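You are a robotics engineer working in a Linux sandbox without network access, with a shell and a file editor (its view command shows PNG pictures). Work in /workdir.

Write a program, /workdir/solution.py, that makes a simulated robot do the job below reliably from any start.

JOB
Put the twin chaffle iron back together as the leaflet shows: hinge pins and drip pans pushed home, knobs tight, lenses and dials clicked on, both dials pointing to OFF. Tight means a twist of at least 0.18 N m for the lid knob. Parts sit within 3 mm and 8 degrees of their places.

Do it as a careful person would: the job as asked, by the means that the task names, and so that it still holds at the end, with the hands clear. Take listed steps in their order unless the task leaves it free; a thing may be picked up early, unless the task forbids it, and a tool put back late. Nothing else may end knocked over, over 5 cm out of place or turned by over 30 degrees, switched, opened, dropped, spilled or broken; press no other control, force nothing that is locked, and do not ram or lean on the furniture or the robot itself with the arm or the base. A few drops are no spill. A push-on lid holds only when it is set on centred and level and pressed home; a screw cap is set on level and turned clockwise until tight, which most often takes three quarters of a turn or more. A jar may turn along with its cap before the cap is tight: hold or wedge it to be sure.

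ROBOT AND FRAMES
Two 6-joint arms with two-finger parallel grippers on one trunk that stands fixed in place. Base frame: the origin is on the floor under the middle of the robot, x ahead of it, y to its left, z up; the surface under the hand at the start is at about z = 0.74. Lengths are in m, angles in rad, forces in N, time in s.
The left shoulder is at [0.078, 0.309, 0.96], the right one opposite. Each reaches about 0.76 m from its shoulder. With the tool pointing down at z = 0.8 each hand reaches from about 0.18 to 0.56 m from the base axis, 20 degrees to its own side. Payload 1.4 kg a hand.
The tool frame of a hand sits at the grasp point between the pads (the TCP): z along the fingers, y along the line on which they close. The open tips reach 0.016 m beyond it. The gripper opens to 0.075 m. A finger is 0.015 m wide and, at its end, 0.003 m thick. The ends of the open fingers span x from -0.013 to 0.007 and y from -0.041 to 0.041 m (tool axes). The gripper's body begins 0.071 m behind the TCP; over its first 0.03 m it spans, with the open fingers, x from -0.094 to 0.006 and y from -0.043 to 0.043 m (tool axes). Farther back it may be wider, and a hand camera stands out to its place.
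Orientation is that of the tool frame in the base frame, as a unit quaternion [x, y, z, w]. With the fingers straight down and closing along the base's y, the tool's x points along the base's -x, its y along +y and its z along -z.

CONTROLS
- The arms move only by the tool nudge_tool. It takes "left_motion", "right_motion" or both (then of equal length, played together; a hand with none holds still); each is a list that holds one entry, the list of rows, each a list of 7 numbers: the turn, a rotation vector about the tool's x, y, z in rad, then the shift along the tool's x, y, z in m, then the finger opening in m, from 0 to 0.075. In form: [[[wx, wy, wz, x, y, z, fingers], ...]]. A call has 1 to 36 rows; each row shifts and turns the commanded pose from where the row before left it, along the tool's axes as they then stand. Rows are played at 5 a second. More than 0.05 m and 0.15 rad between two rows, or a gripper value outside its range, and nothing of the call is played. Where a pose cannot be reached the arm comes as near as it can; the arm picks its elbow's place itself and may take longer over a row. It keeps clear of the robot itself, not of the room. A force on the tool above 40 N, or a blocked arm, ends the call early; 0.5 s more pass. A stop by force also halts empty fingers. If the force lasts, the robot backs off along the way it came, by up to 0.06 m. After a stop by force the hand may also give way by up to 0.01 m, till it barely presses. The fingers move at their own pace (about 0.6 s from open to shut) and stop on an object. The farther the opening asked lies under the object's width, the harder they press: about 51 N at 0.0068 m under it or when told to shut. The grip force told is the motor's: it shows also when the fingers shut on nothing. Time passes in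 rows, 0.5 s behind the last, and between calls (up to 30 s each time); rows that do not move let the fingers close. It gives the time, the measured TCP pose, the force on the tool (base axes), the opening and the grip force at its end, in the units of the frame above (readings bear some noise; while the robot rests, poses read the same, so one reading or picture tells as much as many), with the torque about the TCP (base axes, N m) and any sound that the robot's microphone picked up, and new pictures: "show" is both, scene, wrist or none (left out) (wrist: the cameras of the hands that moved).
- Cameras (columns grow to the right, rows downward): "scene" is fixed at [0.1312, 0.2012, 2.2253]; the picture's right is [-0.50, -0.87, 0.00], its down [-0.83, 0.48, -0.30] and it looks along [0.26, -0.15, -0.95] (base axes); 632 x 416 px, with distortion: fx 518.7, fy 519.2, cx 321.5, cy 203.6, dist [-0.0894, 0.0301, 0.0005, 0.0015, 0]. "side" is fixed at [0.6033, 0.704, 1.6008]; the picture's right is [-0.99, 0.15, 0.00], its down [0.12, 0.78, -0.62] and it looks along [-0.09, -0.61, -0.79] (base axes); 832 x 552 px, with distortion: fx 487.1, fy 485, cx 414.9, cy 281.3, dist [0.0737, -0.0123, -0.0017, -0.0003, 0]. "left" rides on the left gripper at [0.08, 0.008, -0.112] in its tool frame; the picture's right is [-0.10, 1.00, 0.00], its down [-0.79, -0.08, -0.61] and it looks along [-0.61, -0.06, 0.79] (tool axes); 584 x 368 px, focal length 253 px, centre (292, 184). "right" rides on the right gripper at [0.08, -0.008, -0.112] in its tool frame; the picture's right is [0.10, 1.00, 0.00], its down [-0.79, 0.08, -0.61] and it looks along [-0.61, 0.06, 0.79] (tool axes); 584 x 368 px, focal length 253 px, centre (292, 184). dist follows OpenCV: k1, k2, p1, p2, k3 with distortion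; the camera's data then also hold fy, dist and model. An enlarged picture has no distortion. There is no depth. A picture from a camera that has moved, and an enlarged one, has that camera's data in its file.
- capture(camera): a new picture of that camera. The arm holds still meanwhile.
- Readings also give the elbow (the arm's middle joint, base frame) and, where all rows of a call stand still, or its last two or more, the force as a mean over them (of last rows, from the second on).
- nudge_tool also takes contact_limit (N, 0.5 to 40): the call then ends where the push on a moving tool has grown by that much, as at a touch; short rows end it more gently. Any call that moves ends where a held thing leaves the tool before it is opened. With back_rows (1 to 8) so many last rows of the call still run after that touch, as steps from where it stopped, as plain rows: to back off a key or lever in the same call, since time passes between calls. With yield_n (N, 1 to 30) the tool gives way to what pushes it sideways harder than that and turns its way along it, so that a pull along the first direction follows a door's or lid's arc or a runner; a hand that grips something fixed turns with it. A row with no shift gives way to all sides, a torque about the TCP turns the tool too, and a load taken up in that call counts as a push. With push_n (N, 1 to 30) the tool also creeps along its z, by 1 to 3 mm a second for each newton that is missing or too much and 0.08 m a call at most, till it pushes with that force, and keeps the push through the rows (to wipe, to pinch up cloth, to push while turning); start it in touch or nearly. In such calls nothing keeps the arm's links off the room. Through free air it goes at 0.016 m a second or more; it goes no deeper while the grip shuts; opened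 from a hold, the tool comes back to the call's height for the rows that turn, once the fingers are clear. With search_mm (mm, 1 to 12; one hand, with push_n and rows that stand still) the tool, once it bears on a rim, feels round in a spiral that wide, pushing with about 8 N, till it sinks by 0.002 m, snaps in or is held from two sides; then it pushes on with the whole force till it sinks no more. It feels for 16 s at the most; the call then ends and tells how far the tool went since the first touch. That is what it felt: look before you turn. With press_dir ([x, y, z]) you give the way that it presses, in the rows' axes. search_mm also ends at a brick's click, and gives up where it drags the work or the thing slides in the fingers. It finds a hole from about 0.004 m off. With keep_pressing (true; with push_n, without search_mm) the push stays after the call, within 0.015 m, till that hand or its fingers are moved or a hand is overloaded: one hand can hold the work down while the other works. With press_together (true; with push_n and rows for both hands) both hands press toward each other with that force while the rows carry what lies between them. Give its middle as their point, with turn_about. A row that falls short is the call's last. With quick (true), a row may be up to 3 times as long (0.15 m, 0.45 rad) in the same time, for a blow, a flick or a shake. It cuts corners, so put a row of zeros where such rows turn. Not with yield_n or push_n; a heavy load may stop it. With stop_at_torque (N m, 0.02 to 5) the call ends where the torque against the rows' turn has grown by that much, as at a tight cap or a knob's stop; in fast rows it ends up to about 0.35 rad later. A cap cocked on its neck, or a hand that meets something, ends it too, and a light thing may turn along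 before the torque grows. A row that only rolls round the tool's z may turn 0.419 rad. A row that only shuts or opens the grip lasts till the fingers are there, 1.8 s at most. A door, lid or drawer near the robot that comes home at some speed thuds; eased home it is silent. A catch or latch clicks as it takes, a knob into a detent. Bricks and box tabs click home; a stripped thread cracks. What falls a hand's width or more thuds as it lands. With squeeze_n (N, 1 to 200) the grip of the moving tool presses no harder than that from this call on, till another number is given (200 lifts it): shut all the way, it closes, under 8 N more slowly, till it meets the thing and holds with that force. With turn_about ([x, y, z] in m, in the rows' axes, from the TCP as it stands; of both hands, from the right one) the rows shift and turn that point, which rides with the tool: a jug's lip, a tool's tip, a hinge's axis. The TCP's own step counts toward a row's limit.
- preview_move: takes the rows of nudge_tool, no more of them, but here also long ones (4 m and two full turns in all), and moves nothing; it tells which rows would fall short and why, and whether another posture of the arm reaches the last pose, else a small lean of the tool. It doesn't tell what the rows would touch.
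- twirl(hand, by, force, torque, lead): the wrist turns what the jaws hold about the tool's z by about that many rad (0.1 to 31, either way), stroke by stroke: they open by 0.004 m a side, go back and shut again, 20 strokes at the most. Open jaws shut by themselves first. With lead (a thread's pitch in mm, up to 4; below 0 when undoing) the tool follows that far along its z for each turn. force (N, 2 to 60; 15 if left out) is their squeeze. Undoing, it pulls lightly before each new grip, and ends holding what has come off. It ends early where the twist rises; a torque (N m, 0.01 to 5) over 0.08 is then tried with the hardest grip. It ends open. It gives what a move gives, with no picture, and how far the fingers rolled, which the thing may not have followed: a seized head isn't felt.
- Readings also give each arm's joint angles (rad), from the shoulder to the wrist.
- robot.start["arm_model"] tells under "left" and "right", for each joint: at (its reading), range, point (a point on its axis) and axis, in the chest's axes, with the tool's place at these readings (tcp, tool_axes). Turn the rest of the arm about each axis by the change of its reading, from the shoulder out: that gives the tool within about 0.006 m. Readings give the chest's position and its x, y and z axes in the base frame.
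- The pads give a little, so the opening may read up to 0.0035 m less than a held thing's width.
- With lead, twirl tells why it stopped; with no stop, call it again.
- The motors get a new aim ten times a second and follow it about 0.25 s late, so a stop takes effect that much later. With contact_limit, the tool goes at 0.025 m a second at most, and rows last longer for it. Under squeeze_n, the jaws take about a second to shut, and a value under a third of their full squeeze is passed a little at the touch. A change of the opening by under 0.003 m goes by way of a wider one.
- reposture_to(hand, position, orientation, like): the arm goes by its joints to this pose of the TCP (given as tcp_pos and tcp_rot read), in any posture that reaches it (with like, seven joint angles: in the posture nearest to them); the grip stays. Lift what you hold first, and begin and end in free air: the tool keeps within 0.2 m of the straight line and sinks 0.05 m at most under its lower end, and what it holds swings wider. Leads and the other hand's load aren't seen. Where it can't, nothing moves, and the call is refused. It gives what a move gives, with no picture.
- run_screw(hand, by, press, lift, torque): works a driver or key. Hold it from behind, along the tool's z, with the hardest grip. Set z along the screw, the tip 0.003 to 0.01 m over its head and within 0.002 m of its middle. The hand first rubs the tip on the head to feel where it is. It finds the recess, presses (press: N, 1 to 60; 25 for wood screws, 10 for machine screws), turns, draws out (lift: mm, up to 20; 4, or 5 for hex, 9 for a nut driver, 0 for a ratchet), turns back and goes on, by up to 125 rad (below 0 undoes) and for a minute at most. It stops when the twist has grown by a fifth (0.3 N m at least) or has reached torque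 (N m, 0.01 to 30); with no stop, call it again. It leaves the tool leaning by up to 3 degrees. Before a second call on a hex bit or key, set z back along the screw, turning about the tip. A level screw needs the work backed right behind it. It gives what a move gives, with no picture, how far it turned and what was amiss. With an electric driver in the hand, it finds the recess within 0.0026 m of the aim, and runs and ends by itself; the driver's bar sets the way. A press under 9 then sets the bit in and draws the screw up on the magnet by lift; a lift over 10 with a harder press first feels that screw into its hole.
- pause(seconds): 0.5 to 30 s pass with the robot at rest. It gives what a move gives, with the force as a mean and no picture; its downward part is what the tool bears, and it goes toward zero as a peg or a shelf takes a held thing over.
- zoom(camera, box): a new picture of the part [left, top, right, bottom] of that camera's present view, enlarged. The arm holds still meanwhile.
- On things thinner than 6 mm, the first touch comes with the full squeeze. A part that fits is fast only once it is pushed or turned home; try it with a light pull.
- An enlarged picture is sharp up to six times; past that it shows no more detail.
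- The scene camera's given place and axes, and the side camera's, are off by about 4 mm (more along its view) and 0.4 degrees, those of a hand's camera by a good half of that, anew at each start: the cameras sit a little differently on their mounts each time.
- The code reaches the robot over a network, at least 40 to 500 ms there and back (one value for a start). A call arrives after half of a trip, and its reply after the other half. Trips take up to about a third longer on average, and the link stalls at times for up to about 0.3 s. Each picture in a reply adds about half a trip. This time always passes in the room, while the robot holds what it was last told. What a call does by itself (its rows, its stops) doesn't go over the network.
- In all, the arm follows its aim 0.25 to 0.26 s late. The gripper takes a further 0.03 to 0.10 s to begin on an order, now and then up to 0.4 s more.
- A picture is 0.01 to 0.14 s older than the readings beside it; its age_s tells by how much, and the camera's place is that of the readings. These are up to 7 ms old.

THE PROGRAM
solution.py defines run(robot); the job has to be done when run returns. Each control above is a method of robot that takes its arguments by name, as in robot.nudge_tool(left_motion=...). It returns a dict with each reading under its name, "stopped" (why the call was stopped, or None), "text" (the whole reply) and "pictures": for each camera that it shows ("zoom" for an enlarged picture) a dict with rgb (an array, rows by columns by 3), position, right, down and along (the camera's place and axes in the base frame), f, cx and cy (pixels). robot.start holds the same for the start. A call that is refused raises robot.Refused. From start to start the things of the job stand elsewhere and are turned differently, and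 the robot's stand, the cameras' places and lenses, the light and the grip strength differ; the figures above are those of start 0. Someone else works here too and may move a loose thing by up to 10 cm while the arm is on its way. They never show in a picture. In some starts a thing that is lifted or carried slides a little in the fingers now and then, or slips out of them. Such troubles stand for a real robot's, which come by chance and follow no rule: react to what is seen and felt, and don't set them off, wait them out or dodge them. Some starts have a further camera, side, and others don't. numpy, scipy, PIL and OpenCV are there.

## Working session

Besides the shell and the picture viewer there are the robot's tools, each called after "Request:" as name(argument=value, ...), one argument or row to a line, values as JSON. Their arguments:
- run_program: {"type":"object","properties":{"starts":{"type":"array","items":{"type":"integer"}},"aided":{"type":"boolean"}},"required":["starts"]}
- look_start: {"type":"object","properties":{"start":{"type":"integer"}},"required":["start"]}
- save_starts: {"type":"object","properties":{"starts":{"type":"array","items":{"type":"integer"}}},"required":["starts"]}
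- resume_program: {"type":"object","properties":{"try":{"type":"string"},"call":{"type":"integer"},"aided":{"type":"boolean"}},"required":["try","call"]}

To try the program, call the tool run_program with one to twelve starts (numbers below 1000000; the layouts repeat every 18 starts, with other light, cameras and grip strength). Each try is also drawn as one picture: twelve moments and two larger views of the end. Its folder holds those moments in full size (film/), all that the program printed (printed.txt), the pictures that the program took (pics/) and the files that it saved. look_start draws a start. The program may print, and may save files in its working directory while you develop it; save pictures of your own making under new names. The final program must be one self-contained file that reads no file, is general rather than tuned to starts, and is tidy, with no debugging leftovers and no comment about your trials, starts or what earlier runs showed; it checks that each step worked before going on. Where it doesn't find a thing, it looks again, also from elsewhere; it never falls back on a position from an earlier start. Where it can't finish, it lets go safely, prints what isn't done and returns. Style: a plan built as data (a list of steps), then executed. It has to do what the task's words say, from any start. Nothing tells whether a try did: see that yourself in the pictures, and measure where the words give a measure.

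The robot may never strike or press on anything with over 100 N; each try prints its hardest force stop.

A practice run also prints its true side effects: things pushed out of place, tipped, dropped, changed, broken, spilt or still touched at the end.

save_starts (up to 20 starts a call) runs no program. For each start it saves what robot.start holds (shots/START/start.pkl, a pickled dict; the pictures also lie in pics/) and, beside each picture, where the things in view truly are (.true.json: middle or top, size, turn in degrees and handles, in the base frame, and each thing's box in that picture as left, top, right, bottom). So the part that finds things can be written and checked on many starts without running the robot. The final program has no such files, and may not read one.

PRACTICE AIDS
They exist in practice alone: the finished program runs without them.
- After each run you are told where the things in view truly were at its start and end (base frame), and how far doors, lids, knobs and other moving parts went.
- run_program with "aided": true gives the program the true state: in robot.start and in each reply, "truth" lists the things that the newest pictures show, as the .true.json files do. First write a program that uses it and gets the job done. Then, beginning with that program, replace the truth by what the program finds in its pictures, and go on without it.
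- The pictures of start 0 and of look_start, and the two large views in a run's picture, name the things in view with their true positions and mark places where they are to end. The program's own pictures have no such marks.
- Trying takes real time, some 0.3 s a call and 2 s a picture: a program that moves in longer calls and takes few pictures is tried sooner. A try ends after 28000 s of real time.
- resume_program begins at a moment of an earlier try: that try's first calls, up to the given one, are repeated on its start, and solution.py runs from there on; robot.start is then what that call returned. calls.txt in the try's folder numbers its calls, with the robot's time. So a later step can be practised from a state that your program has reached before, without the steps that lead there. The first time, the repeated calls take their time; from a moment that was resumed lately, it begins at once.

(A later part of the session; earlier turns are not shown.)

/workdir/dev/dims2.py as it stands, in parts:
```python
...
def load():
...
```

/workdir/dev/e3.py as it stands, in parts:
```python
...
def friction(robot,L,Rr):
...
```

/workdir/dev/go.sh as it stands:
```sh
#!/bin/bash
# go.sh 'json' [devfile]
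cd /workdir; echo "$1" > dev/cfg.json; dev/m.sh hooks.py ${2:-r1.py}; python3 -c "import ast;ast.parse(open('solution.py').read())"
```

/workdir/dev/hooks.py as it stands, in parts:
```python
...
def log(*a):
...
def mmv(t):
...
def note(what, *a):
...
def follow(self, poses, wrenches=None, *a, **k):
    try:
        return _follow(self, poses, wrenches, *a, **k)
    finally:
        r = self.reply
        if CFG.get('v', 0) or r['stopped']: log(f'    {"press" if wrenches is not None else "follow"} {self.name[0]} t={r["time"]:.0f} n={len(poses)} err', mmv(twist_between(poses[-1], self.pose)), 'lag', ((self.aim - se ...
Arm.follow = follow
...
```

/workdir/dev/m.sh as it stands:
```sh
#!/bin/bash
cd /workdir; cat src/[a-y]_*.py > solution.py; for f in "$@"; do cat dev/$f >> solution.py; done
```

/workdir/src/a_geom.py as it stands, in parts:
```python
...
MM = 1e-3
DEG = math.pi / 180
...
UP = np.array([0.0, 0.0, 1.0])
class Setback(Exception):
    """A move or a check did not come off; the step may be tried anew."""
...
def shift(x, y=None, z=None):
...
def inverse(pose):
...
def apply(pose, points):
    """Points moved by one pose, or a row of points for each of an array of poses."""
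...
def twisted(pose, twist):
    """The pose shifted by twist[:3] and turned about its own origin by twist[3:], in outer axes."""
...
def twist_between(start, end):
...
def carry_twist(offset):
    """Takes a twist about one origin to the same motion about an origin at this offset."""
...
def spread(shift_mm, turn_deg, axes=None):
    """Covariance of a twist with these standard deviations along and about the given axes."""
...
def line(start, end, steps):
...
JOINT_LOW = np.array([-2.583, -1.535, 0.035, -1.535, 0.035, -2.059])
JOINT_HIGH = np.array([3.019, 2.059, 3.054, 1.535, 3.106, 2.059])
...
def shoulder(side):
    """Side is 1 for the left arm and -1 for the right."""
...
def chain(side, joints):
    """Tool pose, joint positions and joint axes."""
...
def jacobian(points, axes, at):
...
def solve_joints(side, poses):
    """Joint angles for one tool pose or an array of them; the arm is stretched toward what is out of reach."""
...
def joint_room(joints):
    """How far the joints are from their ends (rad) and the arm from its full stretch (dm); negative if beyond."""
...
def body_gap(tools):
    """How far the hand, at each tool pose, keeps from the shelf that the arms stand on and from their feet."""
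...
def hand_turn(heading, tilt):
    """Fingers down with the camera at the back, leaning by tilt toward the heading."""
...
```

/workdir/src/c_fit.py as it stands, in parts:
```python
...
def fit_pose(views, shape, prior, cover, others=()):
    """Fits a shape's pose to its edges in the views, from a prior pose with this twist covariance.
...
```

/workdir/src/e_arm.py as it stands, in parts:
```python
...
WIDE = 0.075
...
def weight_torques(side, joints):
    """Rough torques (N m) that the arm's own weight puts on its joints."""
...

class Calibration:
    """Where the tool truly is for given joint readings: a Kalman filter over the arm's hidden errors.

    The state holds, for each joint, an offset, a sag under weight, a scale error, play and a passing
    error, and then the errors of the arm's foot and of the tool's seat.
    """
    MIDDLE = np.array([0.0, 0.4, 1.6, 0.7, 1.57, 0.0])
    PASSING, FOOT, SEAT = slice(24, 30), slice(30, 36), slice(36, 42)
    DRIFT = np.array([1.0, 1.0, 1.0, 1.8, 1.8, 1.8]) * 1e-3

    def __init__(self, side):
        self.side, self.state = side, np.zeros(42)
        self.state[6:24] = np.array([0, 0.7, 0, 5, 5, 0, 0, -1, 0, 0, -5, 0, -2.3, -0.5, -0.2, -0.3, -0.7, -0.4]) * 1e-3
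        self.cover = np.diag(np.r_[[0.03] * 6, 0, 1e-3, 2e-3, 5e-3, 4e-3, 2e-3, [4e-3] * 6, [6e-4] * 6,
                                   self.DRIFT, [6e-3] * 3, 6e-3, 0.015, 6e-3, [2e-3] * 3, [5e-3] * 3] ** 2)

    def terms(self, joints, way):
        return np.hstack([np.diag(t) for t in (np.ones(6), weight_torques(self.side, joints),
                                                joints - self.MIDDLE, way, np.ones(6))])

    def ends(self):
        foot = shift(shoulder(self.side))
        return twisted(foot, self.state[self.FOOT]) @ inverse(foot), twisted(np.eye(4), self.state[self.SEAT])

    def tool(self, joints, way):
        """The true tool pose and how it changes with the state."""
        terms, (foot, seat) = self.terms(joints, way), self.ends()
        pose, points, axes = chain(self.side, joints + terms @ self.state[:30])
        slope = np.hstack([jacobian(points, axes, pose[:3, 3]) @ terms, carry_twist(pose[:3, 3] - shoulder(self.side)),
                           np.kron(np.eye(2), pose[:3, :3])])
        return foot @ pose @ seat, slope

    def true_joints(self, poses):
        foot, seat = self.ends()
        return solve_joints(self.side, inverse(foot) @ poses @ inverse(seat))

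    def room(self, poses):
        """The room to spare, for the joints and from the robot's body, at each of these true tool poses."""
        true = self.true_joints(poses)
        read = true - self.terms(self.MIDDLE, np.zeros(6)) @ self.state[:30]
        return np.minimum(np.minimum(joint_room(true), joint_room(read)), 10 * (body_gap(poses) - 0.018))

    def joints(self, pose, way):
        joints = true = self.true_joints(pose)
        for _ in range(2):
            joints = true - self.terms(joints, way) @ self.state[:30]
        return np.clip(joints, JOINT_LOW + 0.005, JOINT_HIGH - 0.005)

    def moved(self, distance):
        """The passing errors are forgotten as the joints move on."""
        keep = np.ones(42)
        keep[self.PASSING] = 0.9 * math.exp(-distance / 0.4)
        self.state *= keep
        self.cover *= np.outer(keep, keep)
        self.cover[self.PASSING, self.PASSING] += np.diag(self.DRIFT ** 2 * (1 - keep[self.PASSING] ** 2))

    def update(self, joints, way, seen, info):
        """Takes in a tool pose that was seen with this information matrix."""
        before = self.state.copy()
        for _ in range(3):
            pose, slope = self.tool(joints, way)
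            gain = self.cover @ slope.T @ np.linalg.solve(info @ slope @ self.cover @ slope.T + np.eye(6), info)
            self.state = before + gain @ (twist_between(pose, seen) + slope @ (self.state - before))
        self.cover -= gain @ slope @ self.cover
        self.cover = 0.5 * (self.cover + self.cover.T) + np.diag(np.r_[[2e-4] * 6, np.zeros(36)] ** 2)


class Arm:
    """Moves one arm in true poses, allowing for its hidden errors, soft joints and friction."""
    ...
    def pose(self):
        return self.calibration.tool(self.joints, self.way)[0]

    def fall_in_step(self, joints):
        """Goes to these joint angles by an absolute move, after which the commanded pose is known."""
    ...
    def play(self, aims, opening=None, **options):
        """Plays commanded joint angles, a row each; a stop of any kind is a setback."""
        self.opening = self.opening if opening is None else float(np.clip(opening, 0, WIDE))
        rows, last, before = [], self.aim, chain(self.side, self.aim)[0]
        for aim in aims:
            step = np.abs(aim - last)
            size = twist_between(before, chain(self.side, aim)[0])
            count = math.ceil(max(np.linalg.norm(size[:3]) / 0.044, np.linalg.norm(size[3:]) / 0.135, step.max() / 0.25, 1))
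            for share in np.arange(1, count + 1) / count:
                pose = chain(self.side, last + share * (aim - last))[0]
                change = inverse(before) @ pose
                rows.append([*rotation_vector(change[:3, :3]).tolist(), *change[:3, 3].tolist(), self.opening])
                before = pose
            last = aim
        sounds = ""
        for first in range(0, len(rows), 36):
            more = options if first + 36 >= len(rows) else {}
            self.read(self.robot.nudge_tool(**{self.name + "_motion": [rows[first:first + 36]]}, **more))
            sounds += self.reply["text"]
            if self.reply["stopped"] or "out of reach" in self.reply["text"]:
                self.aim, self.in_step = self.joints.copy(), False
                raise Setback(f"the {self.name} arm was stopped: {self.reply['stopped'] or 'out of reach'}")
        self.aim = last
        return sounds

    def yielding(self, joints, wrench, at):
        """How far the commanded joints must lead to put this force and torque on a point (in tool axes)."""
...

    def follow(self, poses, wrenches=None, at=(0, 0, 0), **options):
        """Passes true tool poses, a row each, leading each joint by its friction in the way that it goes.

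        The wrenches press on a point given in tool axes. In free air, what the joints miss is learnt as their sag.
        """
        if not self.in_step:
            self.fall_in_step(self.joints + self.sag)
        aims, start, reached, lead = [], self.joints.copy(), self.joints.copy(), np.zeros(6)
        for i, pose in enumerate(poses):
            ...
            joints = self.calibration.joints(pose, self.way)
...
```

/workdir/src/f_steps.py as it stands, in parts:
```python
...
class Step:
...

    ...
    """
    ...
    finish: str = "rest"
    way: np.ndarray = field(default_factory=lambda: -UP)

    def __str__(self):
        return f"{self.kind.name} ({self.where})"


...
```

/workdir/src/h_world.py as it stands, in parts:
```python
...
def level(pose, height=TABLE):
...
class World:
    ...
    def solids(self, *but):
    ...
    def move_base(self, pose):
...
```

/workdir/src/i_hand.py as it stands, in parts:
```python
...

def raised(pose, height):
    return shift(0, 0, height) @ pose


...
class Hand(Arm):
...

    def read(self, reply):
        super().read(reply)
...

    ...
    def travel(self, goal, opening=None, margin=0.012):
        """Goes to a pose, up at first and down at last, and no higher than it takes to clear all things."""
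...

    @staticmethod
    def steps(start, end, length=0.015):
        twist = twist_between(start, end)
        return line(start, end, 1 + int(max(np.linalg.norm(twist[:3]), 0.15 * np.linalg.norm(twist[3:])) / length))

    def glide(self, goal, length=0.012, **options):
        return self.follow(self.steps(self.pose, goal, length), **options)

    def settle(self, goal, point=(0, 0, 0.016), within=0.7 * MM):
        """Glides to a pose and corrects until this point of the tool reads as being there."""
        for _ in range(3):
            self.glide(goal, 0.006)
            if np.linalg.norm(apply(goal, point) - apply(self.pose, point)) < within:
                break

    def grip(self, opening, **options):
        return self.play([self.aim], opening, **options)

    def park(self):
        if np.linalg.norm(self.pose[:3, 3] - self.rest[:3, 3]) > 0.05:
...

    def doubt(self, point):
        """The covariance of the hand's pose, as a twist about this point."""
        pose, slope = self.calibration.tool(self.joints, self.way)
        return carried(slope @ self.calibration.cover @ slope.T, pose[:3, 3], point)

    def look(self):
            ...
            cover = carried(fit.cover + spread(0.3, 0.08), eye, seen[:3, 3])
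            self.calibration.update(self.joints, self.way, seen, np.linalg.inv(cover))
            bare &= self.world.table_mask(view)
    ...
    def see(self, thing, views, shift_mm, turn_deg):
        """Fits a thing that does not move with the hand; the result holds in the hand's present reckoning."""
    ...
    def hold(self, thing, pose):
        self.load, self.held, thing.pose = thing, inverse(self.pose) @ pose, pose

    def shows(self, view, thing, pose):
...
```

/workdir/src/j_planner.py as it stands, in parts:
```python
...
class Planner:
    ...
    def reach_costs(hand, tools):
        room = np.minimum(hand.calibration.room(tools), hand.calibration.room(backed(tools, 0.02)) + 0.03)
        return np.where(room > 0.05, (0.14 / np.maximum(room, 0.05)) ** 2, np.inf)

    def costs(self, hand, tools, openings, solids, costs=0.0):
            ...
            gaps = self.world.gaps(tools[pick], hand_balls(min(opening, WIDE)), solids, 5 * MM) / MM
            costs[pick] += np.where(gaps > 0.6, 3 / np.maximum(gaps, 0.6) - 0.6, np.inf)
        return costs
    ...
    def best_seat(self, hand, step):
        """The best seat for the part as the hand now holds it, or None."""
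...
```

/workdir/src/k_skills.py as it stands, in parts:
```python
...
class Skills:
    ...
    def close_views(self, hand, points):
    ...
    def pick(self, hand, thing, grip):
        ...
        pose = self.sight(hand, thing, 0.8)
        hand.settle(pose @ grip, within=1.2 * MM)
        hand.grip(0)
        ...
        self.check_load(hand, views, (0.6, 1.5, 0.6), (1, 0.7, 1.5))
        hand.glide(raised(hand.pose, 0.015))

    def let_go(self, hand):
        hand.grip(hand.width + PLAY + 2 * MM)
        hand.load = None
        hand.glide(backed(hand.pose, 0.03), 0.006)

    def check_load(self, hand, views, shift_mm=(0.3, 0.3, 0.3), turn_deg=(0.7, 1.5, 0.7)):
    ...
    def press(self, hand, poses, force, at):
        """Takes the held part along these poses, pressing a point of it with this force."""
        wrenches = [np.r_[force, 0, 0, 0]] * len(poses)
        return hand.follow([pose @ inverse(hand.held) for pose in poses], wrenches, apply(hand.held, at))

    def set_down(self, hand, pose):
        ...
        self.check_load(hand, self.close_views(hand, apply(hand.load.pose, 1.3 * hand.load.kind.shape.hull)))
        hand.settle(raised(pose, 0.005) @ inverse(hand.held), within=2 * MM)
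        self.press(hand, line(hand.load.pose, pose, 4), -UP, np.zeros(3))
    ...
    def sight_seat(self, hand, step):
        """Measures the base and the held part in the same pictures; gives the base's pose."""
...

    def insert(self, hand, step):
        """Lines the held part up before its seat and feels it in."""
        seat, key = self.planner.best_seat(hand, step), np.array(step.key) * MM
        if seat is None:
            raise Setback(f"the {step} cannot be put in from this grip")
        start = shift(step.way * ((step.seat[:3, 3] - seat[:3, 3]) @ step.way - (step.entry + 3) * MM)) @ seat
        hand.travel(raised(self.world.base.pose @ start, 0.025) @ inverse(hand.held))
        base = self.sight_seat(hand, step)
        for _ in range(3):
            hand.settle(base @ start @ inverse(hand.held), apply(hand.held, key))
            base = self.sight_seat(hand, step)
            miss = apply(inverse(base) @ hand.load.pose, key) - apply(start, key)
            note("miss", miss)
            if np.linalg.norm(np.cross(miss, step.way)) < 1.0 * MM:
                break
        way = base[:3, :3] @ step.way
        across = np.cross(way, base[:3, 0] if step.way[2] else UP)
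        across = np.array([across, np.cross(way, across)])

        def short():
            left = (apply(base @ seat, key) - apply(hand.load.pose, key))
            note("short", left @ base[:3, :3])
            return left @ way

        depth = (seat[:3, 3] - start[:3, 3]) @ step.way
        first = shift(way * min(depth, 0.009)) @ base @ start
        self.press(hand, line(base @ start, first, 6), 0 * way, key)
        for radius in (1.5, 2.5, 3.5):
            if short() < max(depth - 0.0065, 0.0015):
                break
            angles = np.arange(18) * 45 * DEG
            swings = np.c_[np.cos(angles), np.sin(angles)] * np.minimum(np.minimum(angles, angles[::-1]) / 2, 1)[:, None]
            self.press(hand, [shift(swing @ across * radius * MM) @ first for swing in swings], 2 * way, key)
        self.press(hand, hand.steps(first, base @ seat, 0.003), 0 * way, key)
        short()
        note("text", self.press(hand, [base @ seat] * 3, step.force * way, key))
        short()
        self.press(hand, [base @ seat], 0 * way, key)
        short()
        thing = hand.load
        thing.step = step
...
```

```bash
cd /workdir; cat > dev/e10.py <<'EOF'
def run(robot):
    A = Arm(robot, 'left'); rnd = np.random.default_rng(0); out = {}
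    P = shift(0.54, 0.07, 0.86) @ hand_turn(-0.3, 35 * DEG)
    A.fall_in_step(solve_joints(1, P))
    band = np.array([5, 14, -9, 9, 6, 6]) * 1e-3
    V = {'f2.5x12': np.linspace(2.5, 0.6, 12), 'c2.5x6': [2.5] * 6 + [1.2], 'c3.5x6': [3.5] * 6 + [2.5, 1.5], 'f4x8': np.linspace(4, 1, 8),
         'f4x4': [4, 3.5, 2.5, 1.2], 'slow': np.repeat(np.linspace(2, 0.8, 5), 2) * np.tile([1, -1, -1, 1], 3)[:10]}
    for name, amps in V.items():
        E, Q = [], []
        for k in range(12):
            G = shift(rnd.uniform(-2.5, 2.5, 3) * MM) @ P; q = solve_joints(1, G)
            A.play([q + a * band * (-1) ** i for i, a in enumerate(amps)] + [q])
            E.append(mmv(twist_between(G, chain(1, A.joints)[0]))); Q.append((A.joints - q) * 1e3)
        E = np.array(E[1:]); Q = np.array(Q[1:])
        log(name, 'mean', E.mean(0), 'sd', E.std(0).round(2).tolist(), 'q mean', Q.mean(0), 'sd', Q.std(0))
EOF
dev/go.sh '{}' e10.py
```

```text
(no output)
```

Request:
run_program(
  starts=[2],
)

```text
start 2: the program ran to its end; ended at 174 s after 73 calls; force stops 0; side effects: none; picture: runs/019_start2/film.png
truly, at the start (base frame, m): twin chaffle iron base middle [0.523, -0.08, 0.781], turned -93.0 degrees; heating ring middle [0.325, 0.137, 0.744], turned -99.0 degrees; lower waffle plate middle [0.471, 0.153, 0.748], turned 90.0 degrees; upper waffle plate middle [0.342, 0.35, 0.764], turned 143.0 degrees; teal iron lid middle [0.553, 0.355, 0.755], turned 2.0 degrees; hinge pin middle [0.666, 0.127, 0.748], turned -64.0 degrees; drip pan middle [0.678, 0.261, 0.75], turned 86.0 degrees; heating ring middle [0.327, -0.02, 0.744], turned -119.0 degrees; lower waffle plate middle [0.476, -0.321, 0.748], turned -98.0 degrees; upper waffle plate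 middle [0.404, -0.529, 0.764], turned -56.0 degrees; yellow iron lid middle [0.588, -0.558, 0.755], turned 160.0 degrees; hinge pin middle [0.708, -0.415, 0.748], turned 25.0 degrees; drip pan middle [0.64, -0.312, 0.75], turned -132.0 degrees; lid knob middle [0.361, 0.221, 0.75], turned 129.0 degrees; heat dial middle [0.318, -0.281, 0.749], turned 168.0 degrees; lamp lens middle [0.28, 0.052, 0.747], turned 126.0 degrees
truly, at the end (base frame, m): twin chaffle iron base middle [0.523, -0.08, 0.781], turned -93.0 degrees; heating ring middle [0.325, 0.137, 0.744], turned -99.0 degrees; lower waffle plate middle [0.471, 0.153, 0.748], turned 90.0 degrees; upper waffle plate middle [0.342, 0.35, 0.764], turned 143.0 degrees; teal iron lid middle [0.553, 0.355, 0.755], turned 2.0 degrees; hinge pin middle [0.666, 0.127, 0.748], turned -64.0 degrees; drip pan middle [0.678, 0.261, 0.75], turned 86.0 degrees; heating ring middle [0.327, -0.02, 0.744], turned -119.0 degrees; lower waffle plate middle [0.476, -0.321, 0.748], turned -98.0 degrees; upper waffle plate middle [0.404, -0.529, 0.764], turned -56.0 degrees; yellow iron lid middle [0.588, -0.558, 0.755], turned 160.0 degrees; hinge pin middle [0.708, -0.415, 0.748], turned 25.0 degrees; drip pan middle [0.64, -0.312, 0.75], turned -132.0 degrees; lid knob middle [0.361, 0.221, 0.75], turned 129.0 degrees; heat dial middle [0.318, -0.281, 0.749], turned 168.0 degrees; lamp lens middle [0.28, 0.052, 0.747], turned 126.0 degrees
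```

```bash
cd /workdir/runs/019_start2; cat log.txt
```

```text
f2.5x12 mean [-1.4  0.1 -1.5  0.1  0.3 -0.1] sd [0.64, 0.56, 0.68, 0.08, 0.08, 0.13] q mean [ 0.5  1.1  1.9  2.8 -1.5  0.1] sd [1.  1.9 3.4 2.3 1.7 2. ]
c2.5x6 mean [-0.   0.5  0.4  0.1  0.2 -0. ] sd [1.01, 0.77, 0.77, 0.07, 0.16, 0.11] q mean [-0.9  1.1 -5.1  7.4 -0.8 -1.2] sd [1.4 2.5 5.1 3.7 1.5 2. ]
c3.5x6 mean [-1.1  0.6 -1.1  0.1  0.2 -0. ] sd [0.9, 0.91, 1.12, 0.11, 0.15, 0.06] q mean [-0.1 -0.3  3.5  1.   0.  -1. ] sd [1.9 5.4 6.7 4.2 1.8 1.6]
f4x8 mean [-1.1  0.  -2.   0.1  0.2  0.1] sd [0.81, 0.77, 0.85, 0.08, 0.18, 0.08] q mean [ 1.5  1.9  3.3 -0.9  2.4  1.7] sd [1.8 2.7 4.6 3.8 1.4 0.9]
f4x4 mean [-1.3  0.  -2.6  0.2  0.2  0.1] sd [0.61, 0.78, 1.21, 0.11, 0.11, 0.07] q mean [ 1.6  2.3  5.1 -2.5  2.3  2. ] sd [1.7 3.8 5.9 4.3 2.1 1.9]
slow mean [-1.8  0.1 -2.4  0.1  0.3  0.1] sd [0.63, 0.8, 1.01, 0.1, 0.14, 0.12] q mean [ 1.7  1.1  5.9 -1.1  1.6  2.7] sd [0.9 2.9 3.7 3.8 1.5 1.5]
```

```bash
cd /workdir/runs/013_start2; cut -c1-200 log.txt
```

```text
0 1 {} lag [ 4.8 11.8 -5.8  1.1  0.7  3. ] tau/K [  3.2  -5.1 -10.8 -74.9  -7.4   3.1] diff [ 1.6 16.8  5.1 76.   8.1 -0.1] cart [-18.1  10.1 -13.9] creep 0.3
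0 3 {} lag [ 4.1 10.3 -4.8  0.6  1.1  1.9] tau/K [  2.6  -4.7 -10.7 -71.8  -6.3   5.5] diff [ 1.5 15.   5.9 72.4  7.4 -3.6] cart [-17.6   9.8 -13. ] creep 1.0
0 6 {} lag [ 6.2  9.6 -8.1  6.   0.7  2.2] tau/K [  2.2  -4.1  -8.9 -59.8  -4.5   5.6] diff [ 3.9 13.7  0.8 65.8  5.1 -3.4] cart [-15.6   7.  -10.3] creep 1.2
0 1 {} lag [ 6.3  9.1 -8.   6.2  0.7  2.1] tau/K [  1.9  -0.6  -3.8 -30.5  -4.4   7.4] diff [ 4.4  9.7 -4.1 36.7  5.2 -5.3] cart [-8.1  3.  -5.1] creep 0.4
0 3 {} lag [5.8 4.3 3.  0.3 0.8 3.3] tau/K [  1.3  -6.1 -12.1 -79.6  -0.7   6.3] diff [ 4.5 10.4 15.1 79.8  1.5 -3. ] cart [-21.9   9.2 -14.1] creep 1.2
0 6 {} lag [7.  4.1 0.5 0.8 1.2 2.5] tau/K [ 1.8  6.1  8.2 45.8 -4.2  0. ] diff [  5.1  -1.9  -7.7 -45.1   5.4   2.5] cart [11.1 -7.5  4.8] creep 1.6
0 1 {'quick': True} lag [ 5.3  4.7 -4.6  2.2  0.7  1.4] tau/K [ 1.9  1.1  0.3 -2.5 -7.   2.1] diff [ 3.5  3.6 -4.9  4.7  7.7 -0.8] cart [-0.2 -0.1 -0.4] creep 1.0
0 1 {'quick': True} lag [  7.2   4.3 -16.1   8.7   0.8   2.5] tau/K [  3.3  -5.6  -8.9 -54.   -6.4   3.8] diff [ 3.9 10.  -7.1 62.7  7.2 -1.3] cart [-12.8   6.   -6. ] creep 0.8
0 1 {'quick': True} lag [  9.7   4.1 -11.8   6.5   0.6   2.8] tau/K [  3.1  -7.7 -13.1 -79.2  -8.3   4.3] diff [ 6.5 11.8  1.3 85.7  8.9 -1.5] cart [-20.2   8.6 -10.9] creep 1.1
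2 1 {} lag [ -1.5   3.5 -13.4  10.    0.3   4.2] tau/K [-1.8 -0.1  0.2  1.9  4.9 -4.4] diff [  0.3   3.6 -13.6   8.1  -4.6   8.6] cart [ 0.6 -1.9  1.6] creep 1.0
2 3 {} lag [-1.3  3.2  1.6  7.8  0.6  0.5] tau/K [-0.7  6.   8.  43.4 -0.2 -2.7] diff [ -0.7  -2.8  -6.4 -35.6   0.7   3.1] cart [ 9.8 -4.6  4.5] creep 1.6
2 6 {} lag [-1.7  3.7 -1.   6.2  1.2  2.6] tau/K [ -0.5   0.6  -1.1 -11.   -0.7  -0.4] diff [-1.1  3.1  0.1 17.2  1.9  3. ] cart [-3.8  2.3 -2.2] creep 0.8
2 1 {} lag [-0.2  3.4 -4.7  3.   1.8  0.6] tau/K [ 0.3  1.8  3.  17.5 -2.9 -0.8] diff [ -0.4   1.6  -7.7 -14.6   4.7   1.4] cart [ 5.3 -1.7  1.9] creep 0.7
2 3 {} lag [-0.5  3.6  9.2 -2.3  2.6  1.9] tau/K [-0.5  5.9  7.1 36.5  2.7 -5.5] diff [ -0.   -2.4   2.1 -38.8  -0.1   7.4] cart [ 8.3 -4.7  2.1] creep 1.9
2 6 {} lag [-0.1  2.9  2.9  5.4  2.6  2.1] tau/K [ 0.3  4.8  5.6 27.6  2.8 -3.3] diff [ -0.4  -2.   -2.7 -22.3  -0.2   5.4] cart [ 5.7 -2.9  2.5] creep 0.3
2 1 {'quick': True} lag [-0.6  3.2  9.6  0.6  1.9  2.1] tau/K [-0.4  5.1  7.  39.5 -0.3 -2.5] diff [ -0.2  -1.8   2.6 -38.9   2.2   4.7] cart [ 8.2 -3.8  1.5] creep 0.4
2 1 {'quick': True} lag [-0.5  3.7 -4.3  0.8  2.3  1.6] tau/K [-0.7  0.9  2.2 14.7  6.4 -3.6] diff [  0.2   2.8  -6.5 -13.9  -4.1   5.2] cart [ 4.  -3.1  1. ] creep 0.3
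2 1 {'quick': True} lag [-0.2  2.9  1.9  6.   1.3  0.9] tau/K [ 0.4  4.7  7.1 41.2 -1.7 -5.4] diff [ -0.6  -1.8  -5.2 -35.2   3.    6.3] cart [ 9.5 -4.   3.7] creep 1.6
```

```bash
cd /workdir; python3 - <<'EOF'
p='src/e_arm.py'; s=open(p).read()
a=s.index('class Calibration:'); b=s.index('    def read(self, reply):')
s=s[:a]+'''class Calibration:
    """Where the tool truly is for given joint readings: a Kalman filter over the arm's hidden errors.

    The state holds, for each joint, an offset, a sag under weight, a scale error and a passing error,
    and then the errors of the arm's foot and of the tool's seat.
    """
    MIDDLE = np.array([0.0, 0.4, 1.6, 0.7, 1.57, 0.0])
    JOINTS, PASSING, FOOT, SEAT = slice(0, 24), slice(18, 24), slice(24, 30), slice(30, 36)
    DRIFT = np.array([1.8, 1.0, 1.0, 1.8, 1.8, 1.8]) * 1e-3

    def __init__(self, side):
        self.side, self.state = side, np.zeros(36)
        self.state[6:18] = np.array([0, 0.7, 0, 5, 5, 0, 0, -1, 0, 0, -5, 0]) * 1e-3
        self.cover = np.diag(np.r_[[0.03] * 6, 0, 1e-3, 2e-3, 5e-3, 4e-3, 2e-3, [4e-3] * 6,
                                   self.DRIFT, [6e-3] * 3, 6e-3, 0.015, 6e-3, [2e-3] * 3, [5e-3] * 3] ** 2)

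    def terms(self, joints):
        return np.hstack([np.diag(t) for t in (np.ones(6), weight_torques(self.side, joints), joints - self.MIDDLE, np.ones(6))])

    def errors(self, joints):
        return self.terms(joints) @ self.state[self.JOINTS]

    def ends(self):
        foot = shift(shoulder(self.side))
        return twisted(foot, self.state[self.FOOT]) @ inverse(foot), twisted(np.eye(4), self.state[self.SEAT])

    def tool(self, joints):
        """The true tool pose and how it changes with the state."""
        foot, seat = self.ends()
        pose, points, axes = chain(self.side, joints + self.errors(joints))
        slope = np.hstack([jacobian(points, axes, pose[:3, 3]) @ self.terms(joints),
                           carry_twist(pose[:3, 3] - shoulder(self.side)), np.kron(np.eye(2), pose[:3, :3])])
        return foot @ pose @ seat, slope

    def true_joints(self, poses):
        foot, seat = self.ends()
        return solve_joints(self.side, inverse(foot) @ poses @ inverse(seat))

    def room(self, poses):
        """The room to spare, for the joints and from the robot's body, at each of these true tool poses."""
        true = self.true_joints(poses)
        room = np.minimum(joint_room(true), joint_room(true - self.errors(self.MIDDLE)))
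        return np.minimum(room, 10 * (body_gap(poses) - 0.018))

    def joints(self, pose):
        """The joint readings at which the tool is truly at this pose."""
        true = self.true_joints(pose)
        return true - self.errors(true - self.errors(true))

    def moved(self, distance):
        """The passing errors are forgotten as the joints move on."""
        keep = np.ones(36)
        keep[self.PASSING] = 0.9 * math.exp(-distance / 0.4)
        self.state *= keep
        self.cover *= np.outer(keep, keep)
        self.cover[self.PASSING, self.PASSING] += np.diag(self.DRIFT ** 2 * (1 - keep[self.PASSING] ** 2))

    def update(self, joints, seen, info):
        """Takes in a tool pose that was seen with this information matrix."""
        before = self.state.copy()
        for _ in range(3):
            pose, slope = self.tool(joints)
            gain = self.cover @ slope.T @ np.linalg.solve(info @ slope @ self.cover @ slope.T + np.eye(6), info)
            self.state = before + gain @ (twist_between(pose, seen) + slope @ (self.state - before))
        self.cover -= gain @ slope @ self.cover
        self.cover = 0.5 * (self.cover + self.cover.T) + np.diag(np.r_[[2e-4] * 6, np.zeros(30)] ** 2)


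class Arm:
    """Moves one arm in true poses, allowing for its hidden errors, soft joints and friction."""
    FRICTION = np.array([5.0, 14.0, -9.0, 9.0, 6.0, 6.0]) * 1e-3
    FADING = (2.5, 2.5, 2.2, 1.8, 1.4, 1.0, 0.6, 0.0)

    def __init__(self, robot, name):
        self.robot, self.name, self.side = robot, name, 1 if name == "left" else -1
        self.calibration = Calibration(self.side)
        self.sag, self.opening, self.joints = np.zeros(6), WIDE, None
        self.read(robot.start)
        self.aim, self.in_step = self.joints.copy(), False

'''+s[b:]
s=s.replace("self.calibration.tool(self.joints, self.way)[0]","self.calibration.tool(self.joints)[0]")
s=s.replace('''        for aim in aims:
            step''','''        for aim in np.clip(aims, JOINT_LOW + 0.003, JOINT_HIGH - 0.003):
            step''')
a=s.index('    def follow(')
s=s[:a]+'''    def follow(self, poses, wrench=None, at=(0, 0, 0), **options):
        """Passes true tool poses, a row each, and ends with a fading tremble that takes the joints' friction away.

        A wrench presses on a point given in tool axes, and the arm trembles all the way. With none the arm
        is in free air, and what the joints miss is learnt as their sag.
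        """
        if not self.in_step:
            self.fall_in_step(self.joints + self.sag)
        start, joints = self.joints, np.array([self.calibration.joints(pose) for pose in poses])
        aims = np.vstack([joints, np.tile(joints[-1], (len(self.FADING) - 1, 1))]) + self.sag
        swings = np.r_[np.full(len(joints) - 1, 0 if wrench is None else self.FADING[0]), self.FADING]
        aims += np.outer(swings * (-1.0) ** np.arange(len(swings), 0, -1), self.FRICTION)
        if wrench is not None:
            aims += np.outer(np.minimum(np.arange(1, len(aims) + 1) / len(joints), 1), self.yielding(joints[-1], wrench, at))
        sounds = self.play(aims, **options)
        if wrench is None:
            trust = min(1.0, 0.6 + np.linalg.norm(joints[-1] - start))
            self.sag = np.clip(self.sag + trust * (joints[-1] - self.joints), -0.05, 0.05)
        return sounds
'''
open(p,'w').write(s)

p='src/i_hand.py'; s=open(p).read()
s=s.replace("self.calibration.tool(self.joints, self.way)","self.calibration.tool(self.joints)").replace("update(self.joints, self.way, seen","update(self.joints, seen")
a=s.index("    def settle(self, goal"); b=s.index("    def grip(self")
s=s[:a]+'''    def settle(self, goal, within):
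        """Glides to a pose and corrects until the fingertips read as being there."""
        for _ in range(3):
            self.glide(goal, 0.008)
            if np.linalg.norm(apply(goal, TIPS) - apply(self.pose, TIPS)) < within:
                break

'''+s[b:]
s=s.replace("def raised(pose","TIPS = np.array([0.0, 0.0, 0.016])\n\n\ndef raised(pose")
open(p,'w').write(s)

p='src/j_planner.py'; s=open(p).read()
s=s.replace("return np.where(room > 0.05, (0.14 / np.maximum(room, 0.05)) ** 2, np.inf)","return np.where(room > 0.02, (0.14 / np.maximum(room, 0.02)) ** 2, np.inf)")
s=s.replace("np.where(gaps > 0.6, 3 / np.maximum(gaps, 0.6) - 0.6, np.inf)","np.where(gaps > -1.5, np.interp(gaps, (-1.5, 0.3, 1, 2, 5), (60, 8, 2.5, 1, 0)), np.inf)")
open(p,'w').write(s)

p='src/k_skills.py'; s=open(p).read()
s=s.replace("hand.settle(pose @ grip, within=1.2 * MM)","hand.settle(pose @ grip, 1.5 * MM)").replace("within=2 * MM","2 * MM")
s=s.replace('''        wrenches = [np.r_[force, 0, 0, 0]] * len(poses)
        return hand.follow([pose @ inverse(hand.held) for pose in poses], wrenches, apply(hand.held, at))''','''        return hand.follow([pose @ inverse(hand.held) for pose in poses], np.r_[force, 0, 0, 0], apply(hand.held, at))''')
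a=s.index("    def insert(")
s=s[:a]+'''    def insert(self, hand, step):
        """Lines the held part up before its seat and takes it in by short pecks, each a little aside if the last one stuck."""
        seat, key = self.planner.best_seat(hand, step), np.array(step.key) * MM
        if seat is None:
            raise Setback(f"the {step} cannot be put in from this grip")
        clear = (step.entry + 3) * MM - (step.seat[:3, 3] - seat[:3, 3]) @ step.way
        across = np.cross(step.way, (1, 0, 0) if step.way[2] else UP)
        across = np.array([np.cross(step.way, across), across])

        def place(short, aside=(0, 0)):
            return base @ shift(aside @ across - short * step.way) @ seat

        base = self.world.base.pose
        hand.travel(raised(place(clear), 0.025) @ inverse(hand.held))
        base = self.sight_seat(hand, step)
        hand.settle(place(clear) @ inverse(hand.held), 2 * MM)
        base = self.sight_seat(hand, step)
        short, stride, misses, aside = clear, 8 * MM, 0, np.zeros(2)
        while True:
            aim = max(short - stride, -1 * MM)
            force = step.force * min(1.0, 0.4 + 0.1 * misses) * base[:3, :3] @ step.way
            self.press(hand, line(place(short, aside), place(aim, aside), 4), force, key)
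            left = apply(seat, key) - apply(inverse(base) @ hand.load.pose, key)
            note("peck", misses, np.r_[short, aim], aside, "left", left)
            short = left @ step.way
            if short < step.slack * MM:
                break
            stride = 12 * MM
            if short - aim > 4 * MM:
                misses += 1
                if misses > 12:
                    raise Setback(f"the {step} does not go in")
                short, stride = min(short + 3 * MM, clear), 8 * MM
                aside = 0.7 * MM * math.sqrt(misses - 1) * np.array([math.cos(2.4 * misses), math.sin(2.4 * misses)])
                self.press(hand, [place(short, aside)] * 2, np.zeros(3), key)
                if misses % 3 == 0:
                    base = self.sight_seat(hand, step)
        thing = hand.load
        getattr(self, step.finish)(hand, step, base @ seat)
        thing.step = step
        thing.pose = self.world.base.pose @ seat
        views = self.close_views(hand, apply(thing.pose, 1.3 * thing.kind.shape.hull))
        base = hand.see(self.world.base, views, (2, 2, 0.1), (0.05, 0.05, 0.7)).pose
        self.world.move_base(level(base))
        fit = fit_pose(views, thing.kind.shape, base @ seat, spread(1.5, 2), [hand.solid, *self.world.solids(thing)])
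        note("seated", thing, views, fit, None)
        note("offset", twist_between(seat, inverse(base) @ fit.pose))

    def rest(self, hand, step, seat):
        self.let_go(hand)
'''
open(p,'w').write(s)
p='src/f_steps.py'; s=open(p).read()
s=s.replace('''    way: np.ndarray = field(default_factory=lambda: -UP)
''','''    way: np.ndarray = field(default_factory=lambda: -UP)
    slack: float = 2.5
''')
open(p,'w').write(s)
p='dev/hooks.py'; s=open(p).read()
s=s.replace("def follow(self, poses, wrenches=None,","def follow(self, poses, wrench=None,").replace("poses, wrenches, *a","poses, wrench, *a").replace("if wrenches is not None","if wrench is not None")
open(p,'w').write(s)
EOF
dev/go.sh '{"v":1,"pics":1,"last":8}'
```

```text
(no output)
```

Request:
run_program(
  starts=[2],
)

```text
start 2: the program crashed; ended at 113 s after 47 calls; force stops 1, the hardest at 40 N; side effects: none; picture: runs/020_start2/film.png
truly, at the start (base frame, m): twin chaffle iron base middle [0.523, -0.08, 0.781], turned -93.0 degrees; heating ring middle [0.325, 0.137, 0.744], turned -99.0 degrees; lower waffle plate middle [0.471, 0.153, 0.748], turned 90.0 degrees; upper waffle plate middle [0.342, 0.35, 0.764], turned 143.0 degrees; teal iron lid middle [0.553, 0.355, 0.755], turned 2.0 degrees; hinge pin middle [0.666, 0.127, 0.748], turned -64.0 degrees; drip pan middle [0.678, 0.261, 0.75], turned 86.0 degrees; heating ring middle [0.327, -0.02, 0.744], turned -119.0 degrees; lower waffle plate middle [0.476, -0.321, 0.748], turned -98.0 degrees; upper waffle plate middle [0.404, -0.529, 0.764], turned -56.0 degrees; yellow iron lid middle [0.588, -0.558, 0.755], turned 160.0 degrees; hinge pin middle [0.708, -0.415, 0.748], turned 25.0 degrees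; drip pan middle [0.64, -0.312, 0.75], turned -132.0 degrees; lid knob middle [0.361, 0.221, 0.75], turned 129.0 degrees; heat dial middle [0.318, -0.281, 0.749], turned 168.0 degrees; lamp lens middle [0.28, 0.052, 0.747], turned 126.0 degrees
truly, at the end (base frame, m): twin chaffle iron base middle [0.523, -0.08, 0.781], turned -93.0 degrees; heating ring middle [0.325, 0.137, 0.744], turned -99.0 degrees; lower waffle plate middle [0.471, 0.153, 0.748], turned 90.0 degrees; upper waffle plate middle [0.342, 0.35, 0.764], turned 143.0 degrees; teal iron lid middle [0.553, 0.355, 0.755], turned 2.0 degrees; hinge pin middle [0.666, 0.127, 0.748], turned -64.0 degrees; drip pan middle [0.678, 0.261, 0.75], turned 86.0 degrees; heating ring middle [0.327, -0.02, 0.744], turned -119.0 degrees; lower waffle plate middle [0.476, -0.321, 0.748], turned -98.0 degrees; upper waffle plate middle [0.404, -0.529, 0.764], turned -56.0 degrees; yellow iron lid middle [0.588, -0.558, 0.755], turned 160.0 degrees; hinge pin middle [0.708, -0.415, 0.748], turned 25.0 degrees; drip pan middle [0.64, -0.312, 0.75], turned -132.0 degrees; lid knob middle [0.361, 0.221, 0.75], turned 129.0 degrees; lamp lens middle [0.28, 0.052, 0.747], turned 126.0 degrees; lid knob middle [0.328, -0.114, 0.75], turned -60.0 degrees
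Traceback (most recent call last):
  File "solution.py", line 1854, in run
    job.execute(PLAN[i])
    ~~~~~~~~~~~^^^^^^^^^
  File "solution.py", line 1764, in execute
    self.pick(move.hand, move.thing, move.grip)
    ~~~~~~~~~^^^^^^^^^^^^^^^^^^^^^^^^^^^^^^^^^^
  File "solution.py", line 1647, in pick
    hand.settle(pose @ grip, 1.5 * MM)
    ~~~~~~~~~~~^^^^^^^^^^^^^^^^^^^^^^^
  File "solution.py", line 1407, in settle
    self.glide(goal, 0.008)
    ~~~~~~~~~~^^^^^^^^^^^^^
  File "solution.py", line 1402, in glide
    return self.follow(self.steps(self.pose, goal, length), **options)
           ~~~~~~~~~~~^^^^^^^^^^^^^^^^^^^^^^^^^^^^^^^^^^^^^^^^^^^^^^^^
  File "solution.py", line 1819, in follow
    return _follow(self, poses, wrench, *a, **k)
  File "solution.py", line 830, in follow
    sounds = self.play(aims, **options)
  File "solution.py", line 807, in play
    raise Setback(f"the {self.name} arm was stopped: {self.reply['stopped'] or 'out of reach'}")
<run_path>.Setback: the right arm was stopped: stopped in row 6 (right hand): the force on the tool passed its limit at 40 N (the readings are from after the stop); the commanded pose is now the measured one
```

```bash
cd /workdir/runs/020_start2; cut -c1-150 log.txt | head -50 | tail -n +21; echo ...; tail -n +51 log.txt | grep -v '^    ' | cut -c1-130
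```

```text
    look right located=True innov [-0.1  0.6  0.4  0.  -0.   0.1]
STATE s0 call=39 t=98 cpu=8
MOVE t=98 heating ring (left) ('right', np.float64(4.2), [0.323, -0.02], 'grip', 171, 'tilt', 40, False)
    follow r t=108 n=34 err [ 1.2  0.6 -1.4 -0.2  0.  -0.1] lag [-3. -6.  2. -2. -4. -1.] F [ 1.  1. -1.] w=70.1 
    look right located=True innov [ 1.6  1.1 -1.8 -0.3 -0.1  0. ]
 sight #1 heating ring seen=0.69 n=456 shows=0.81 d [-0.2  1.3  0.3  0.1 -0.1 -0. ] sd [0.1 0.2 0.1]
    follow r t=111 n=3 err [ 0.   0.2  3.1  0.3 -0.1  0. ] lag [-2.  4. -1. -4. -1.  0.] F [-0. -1.  1.] w=70.1 
    look right located=True innov [ 0.7 -0.6 -0.  -0.1  0.  -0.1]
 sight #2 heating ring seen=0.61 n=452 shows=0.57 d [-0.1  0.4  0.3  0.1 -0.1  0. ] sd [0.1 0.2 0.1]
    follow r t=113 n=4 err [-1.3 -1.9 -0.3 -0.7  1.  -0.1] lag [0. 0. 0. 0. 0. 0.] F [-0. -1.  2.] w=70.0 stopped in row 6 (right hand): the force on 
...
```

```bash
cd /workdir/runs/020_start2; ls film pics | tail -22 | tr '\n' ' '; python3 -c "
import cv2,glob
a=cv2.imread('film.png'); print(a.shape); h=a.shape[0]; cv2.imwrite('/tmp/a.png',a[int(h*0.55):])"
```

```text
030_left.json 030_left.png 037_zoom.json 037_zoom.png 038_right.json 038_right.png 041_right.json 041_right.png 044_right.json 044_right.png 047_right.json 047_right.png 050_right.json 050_right.png 054_right.json 054_right.png 055_zoom.json 055_zoom.png 057_right.json 057_right.png 058_zoom.json 058_zoom.png (1000, 1280, 3)
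```

View /tmp/a.png

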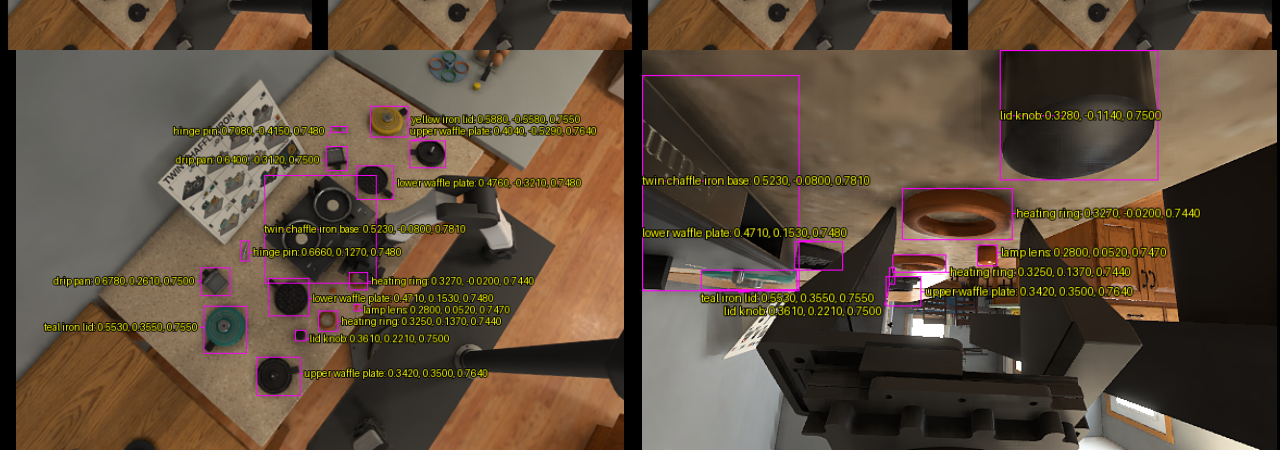

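```bash
cd /workdir; ls runs/018_start2; python3 - <<'EOF'
p='src/e_arm.py'; s=open(p).read()
a=s.index('class Calibration:'); b=s.index('    def read(self, reply):')
s=s[:a]+'''class Calibration:
    """Where the tool truly is for given joint readings: a Kalman filter over the arm's hidden errors.

    The state holds, for each joint, an offset, a sag under weight, a scale error, play and a passing
    error, and then the errors of the arm's foot and of the tool's seat.
    """
    MIDDLE = np.array([0.0, 0.4, 1.6, 0.7, 1.57, 0.0])
    JOINTS, PASSING, FOOT, SEAT = slice(0, 30), slice(24, 30), slice(30, 36), slice(36, 42)
    DRIFT = np.array([1.0, 1.0, 1.0, 1.8, 1.8, 1.8]) * 1e-3

    def __init__(self, side):
        self.side, self.state, self.way = side, np.zeros(42), np.zeros(6)
        self.state[6:24] = np.array([0, 0.7, 0, 5, 5, 0, 0, -1, 0, 0, -5, 0, -2.3, -0.5, -0.2, -0.3, -0.7, -0.4]) * 1e-3
        self.cover = np.diag(np.r_[[0.03] * 6, 0, 1e-3, 2e-3, 5e-3, 4e-3, 2e-3, [4e-3] * 6, [6e-4] * 6,
                                   self.DRIFT, [6e-3] * 3, 6e-3, 0.015, 6e-3, [2e-3] * 3, [5e-3] * 3] ** 2)

    def terms(self, joints):
        return np.hstack([np.diag(t) for t in (np.ones(6), weight_torques(self.side, joints),
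                                                joints - self.MIDDLE, self.way, np.ones(6))])

    def errors(self, joints):
        return self.terms(joints) @ self.state[self.JOINTS]

    def ends(self):
        foot = shift(shoulder(self.side))
        return twisted(foot, self.state[self.FOOT]) @ inverse(foot), twisted(np.eye(4), self.state[self.SEAT])

    def tool(self, joints):
        """The true tool pose and how it changes with the state."""
        foot, seat = self.ends()
        pose, points, axes = chain(self.side, joints + self.errors(joints))
        slope = np.hstack([jacobian(points, axes, pose[:3, 3]) @ self.terms(joints),
                           carry_twist(pose[:3, 3] - shoulder(self.side)), np.kron(np.eye(2), pose[:3, :3])])
        return foot @ pose @ seat, slope

    def true_joints(self, poses):
        foot, seat = self.ends()
        return solve_joints(self.side, inverse(foot) @ poses @ inverse(seat))

    def room(self, poses):
        """The room to spare, for the joints and from the robot's body, at each of these true tool poses."""
        true = self.true_joints(poses)
        room = np.minimum(joint_room(true), joint_room(true - self.errors(self.MIDDLE)))
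        return np.minimum(room, 10 * (body_gap(poses) - 0.018))

    def joints(self, pose):
        """The joint readings at which the tool is truly at this pose."""
        true = self.true_joints(pose)
        return true - self.errors(true - self.errors(true))

    def take_up_play(self, change):
        self.way = np.clip(self.way + change / 3e-3, -1, 1)

    def moved(self, distance):
        """The passing errors are forgotten as the joints move on."""
        keep = np.ones(42)
        keep[self.PASSING] = 0.9 * math.exp(-distance / 0.4)
        self.state *= keep
        self.cover *= np.outer(keep, keep)
        self.cover[self.PASSING, self.PASSING] += np.diag(self.DRIFT ** 2 * (1 - keep[self.PASSING] ** 2))

    def update(self, joints, seen, info):
        """Takes in a tool pose that was seen with this information matrix."""
        before = self.state.copy()
        for _ in range(3):
            pose, slope = self.tool(joints)
            gain = self.cover @ slope.T @ np.linalg.solve(info @ slope @ self.cover @ slope.T + np.eye(6), info)
            self.state = before + gain @ (twist_between(pose, seen) + slope @ (self.state - before))
        self.cover -= gain @ slope @ self.cover
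        self.cover = 0.5 * (self.cover + self.cover.T) + np.diag(np.r_[[2e-4] * 6, np.zeros(36)] ** 2)


class Lag:
    """How far each joint stays behind its command: by its sag, and by its friction in the way that it goes."""
    SCATTER = np.array([1.2, 2.5, 3.5, 3.5, 1.5, 1.5]) * 1e-3

    def __init__(self):
        self.state = np.c_[np.zeros(6), (5.0, 12.0, 6.0, 6.0, 6.0, 6.0)] * 1e-3
        self.cover = np.tile(np.diag([5e-3, 3e-3]) ** 2, (6, 1, 1))

    def __call__(self, ways):
        return self.state[:, 0] + ways * self.state[:, 1]

    def unsettle(self, amount):
        self.cover += np.diag([1.0, 0.05]) * (amount * self.SCATTER[:, None, None]) ** 2

    def learn(self, ways, lags):
        for i in np.flatnonzero(ways):
            row = np.array([1, ways[i]])
            gain = self.cover[i] @ row / (row @ self.cover[i] @ row + self.SCATTER[i] ** 2)
            self.state[i] += gain * np.clip(lags[i] - row @ self.state[i], -0.025, 0.025)
            self.cover[i] -= np.outer(gain, row @ self.cover[i])


class Arm:
    """Moves one arm in true poses, allowing for its hidden errors, soft joints and friction."""
    STILL = np.array([0.6, 1.0, 1.2, 2.0, 2.0, 3.0]) * 1e-3

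    def __init__(self, robot, name):
        self.robot, self.name, self.side = robot, name, 1 if name == "left" else -1
        self.calibration, self.lag = Calibration(self.side), Lag()
        self.opening, self.joints = WIDE, None
        self.read(robot.start)
        self.aim, self.in_step = self.joints.copy(), False

'''+s[b:]
a=s.index('    def follow(')
s=s[:a]+'''    def follow(self, poses, wrench=None, at=(0, 0, 0), **options):
        """Passes true tool poses, a row each, leading each joint by its lag in the way that it goes.

        A wrench, built up along the way, presses on a point given in tool axes. With none the arm is
        in free air, and its lag is learnt.
        """
        if not self.in_step:
            self.fall_in_step(self.joints + self.lag(0))
        aims, start, reached, ways = [], self.joints, self.joints, np.zeros(6)
        for i, pose in enumerate(poses):
            change = self.calibration.joints(pose) - reached
            going = np.abs(change) > self.STILL
            self.calibration.take_up_play(going * change)
            ways = np.where(going, np.sign(change), ways)
            reached = np.where(going, self.calibration.joints(pose), reached)
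            push = 0 if wrench is None else self.yielding(reached, wrench, at) * (i + 1) / len(poses)
            aims.append(reached + self.lag(ways) + push)
        sounds = self.play(aims + aims[-1:], **options)
        self.lag.unsettle(0.3 + 2 * min(np.linalg.norm(self.joints - start), 1))
        if wrench is None:
            self.lag.learn(ways, self.aim - self.joints)
        return sounds
'''
open(p,'w').write(s)
p='src/i_hand.py'; s=open(p).read()
a=s.index("    @staticmethod\n    def steps("); b=s.index("    def grip(self")
s=s[:a]+'''    @staticmethod
    def steps(start, end, length=0.015):
        """Poses along a line that slow down toward its end."""
        twist = twist_between(start, end)
        count = 2 + int(1.6 * max(np.linalg.norm(twist[:3]), 0.15 * np.linalg.norm(twist[3:])) / length)
        return [twisted(start, twist * math.sin(0.5 * math.pi * i / (count + 0.5)) / math.sin(0.5 * math.pi * count / (count + 0.5)))
                for i in range(1, count + 1)]

    def glide(self, goal, length=0.012, **options):
        return self.follow(self.steps(self.pose, goal, length), **options)

    def settle(self, goal, within):
        """Glides to a pose and corrects until the fingertips read as being there."""
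        for _ in range(3):
            self.glide(goal, 0.006)
            if np.linalg.norm(apply(goal, TIPS) - apply(self.pose, TIPS)) < within:
                break

'''+s[b:]
s=s.replace("self.pose) @ pose, pose\n","self.pose) @ pose, pose\n")
open(p,'w').write(s)
p='src/k_skills.py'; s=open(p).read()
s=s.replace('''        hand.glide(raised(hand.pose, 0.015))''','''        hand.lag.unsettle(3)
        hand.glide(raised(hand.pose, 0.015))''').replace('''        hand.load = None
''','''        hand.load = None
        hand.lag.unsettle(3)
''')
open(p,'w').write(s)
EOF
dev/go.sh '{"v":1,"pics":1,"last":8}'
```

```text
calls.txt
film
film.png
log.txt
map.pkl
o
pics
printed.txt
s0.pkl
solution.py
```

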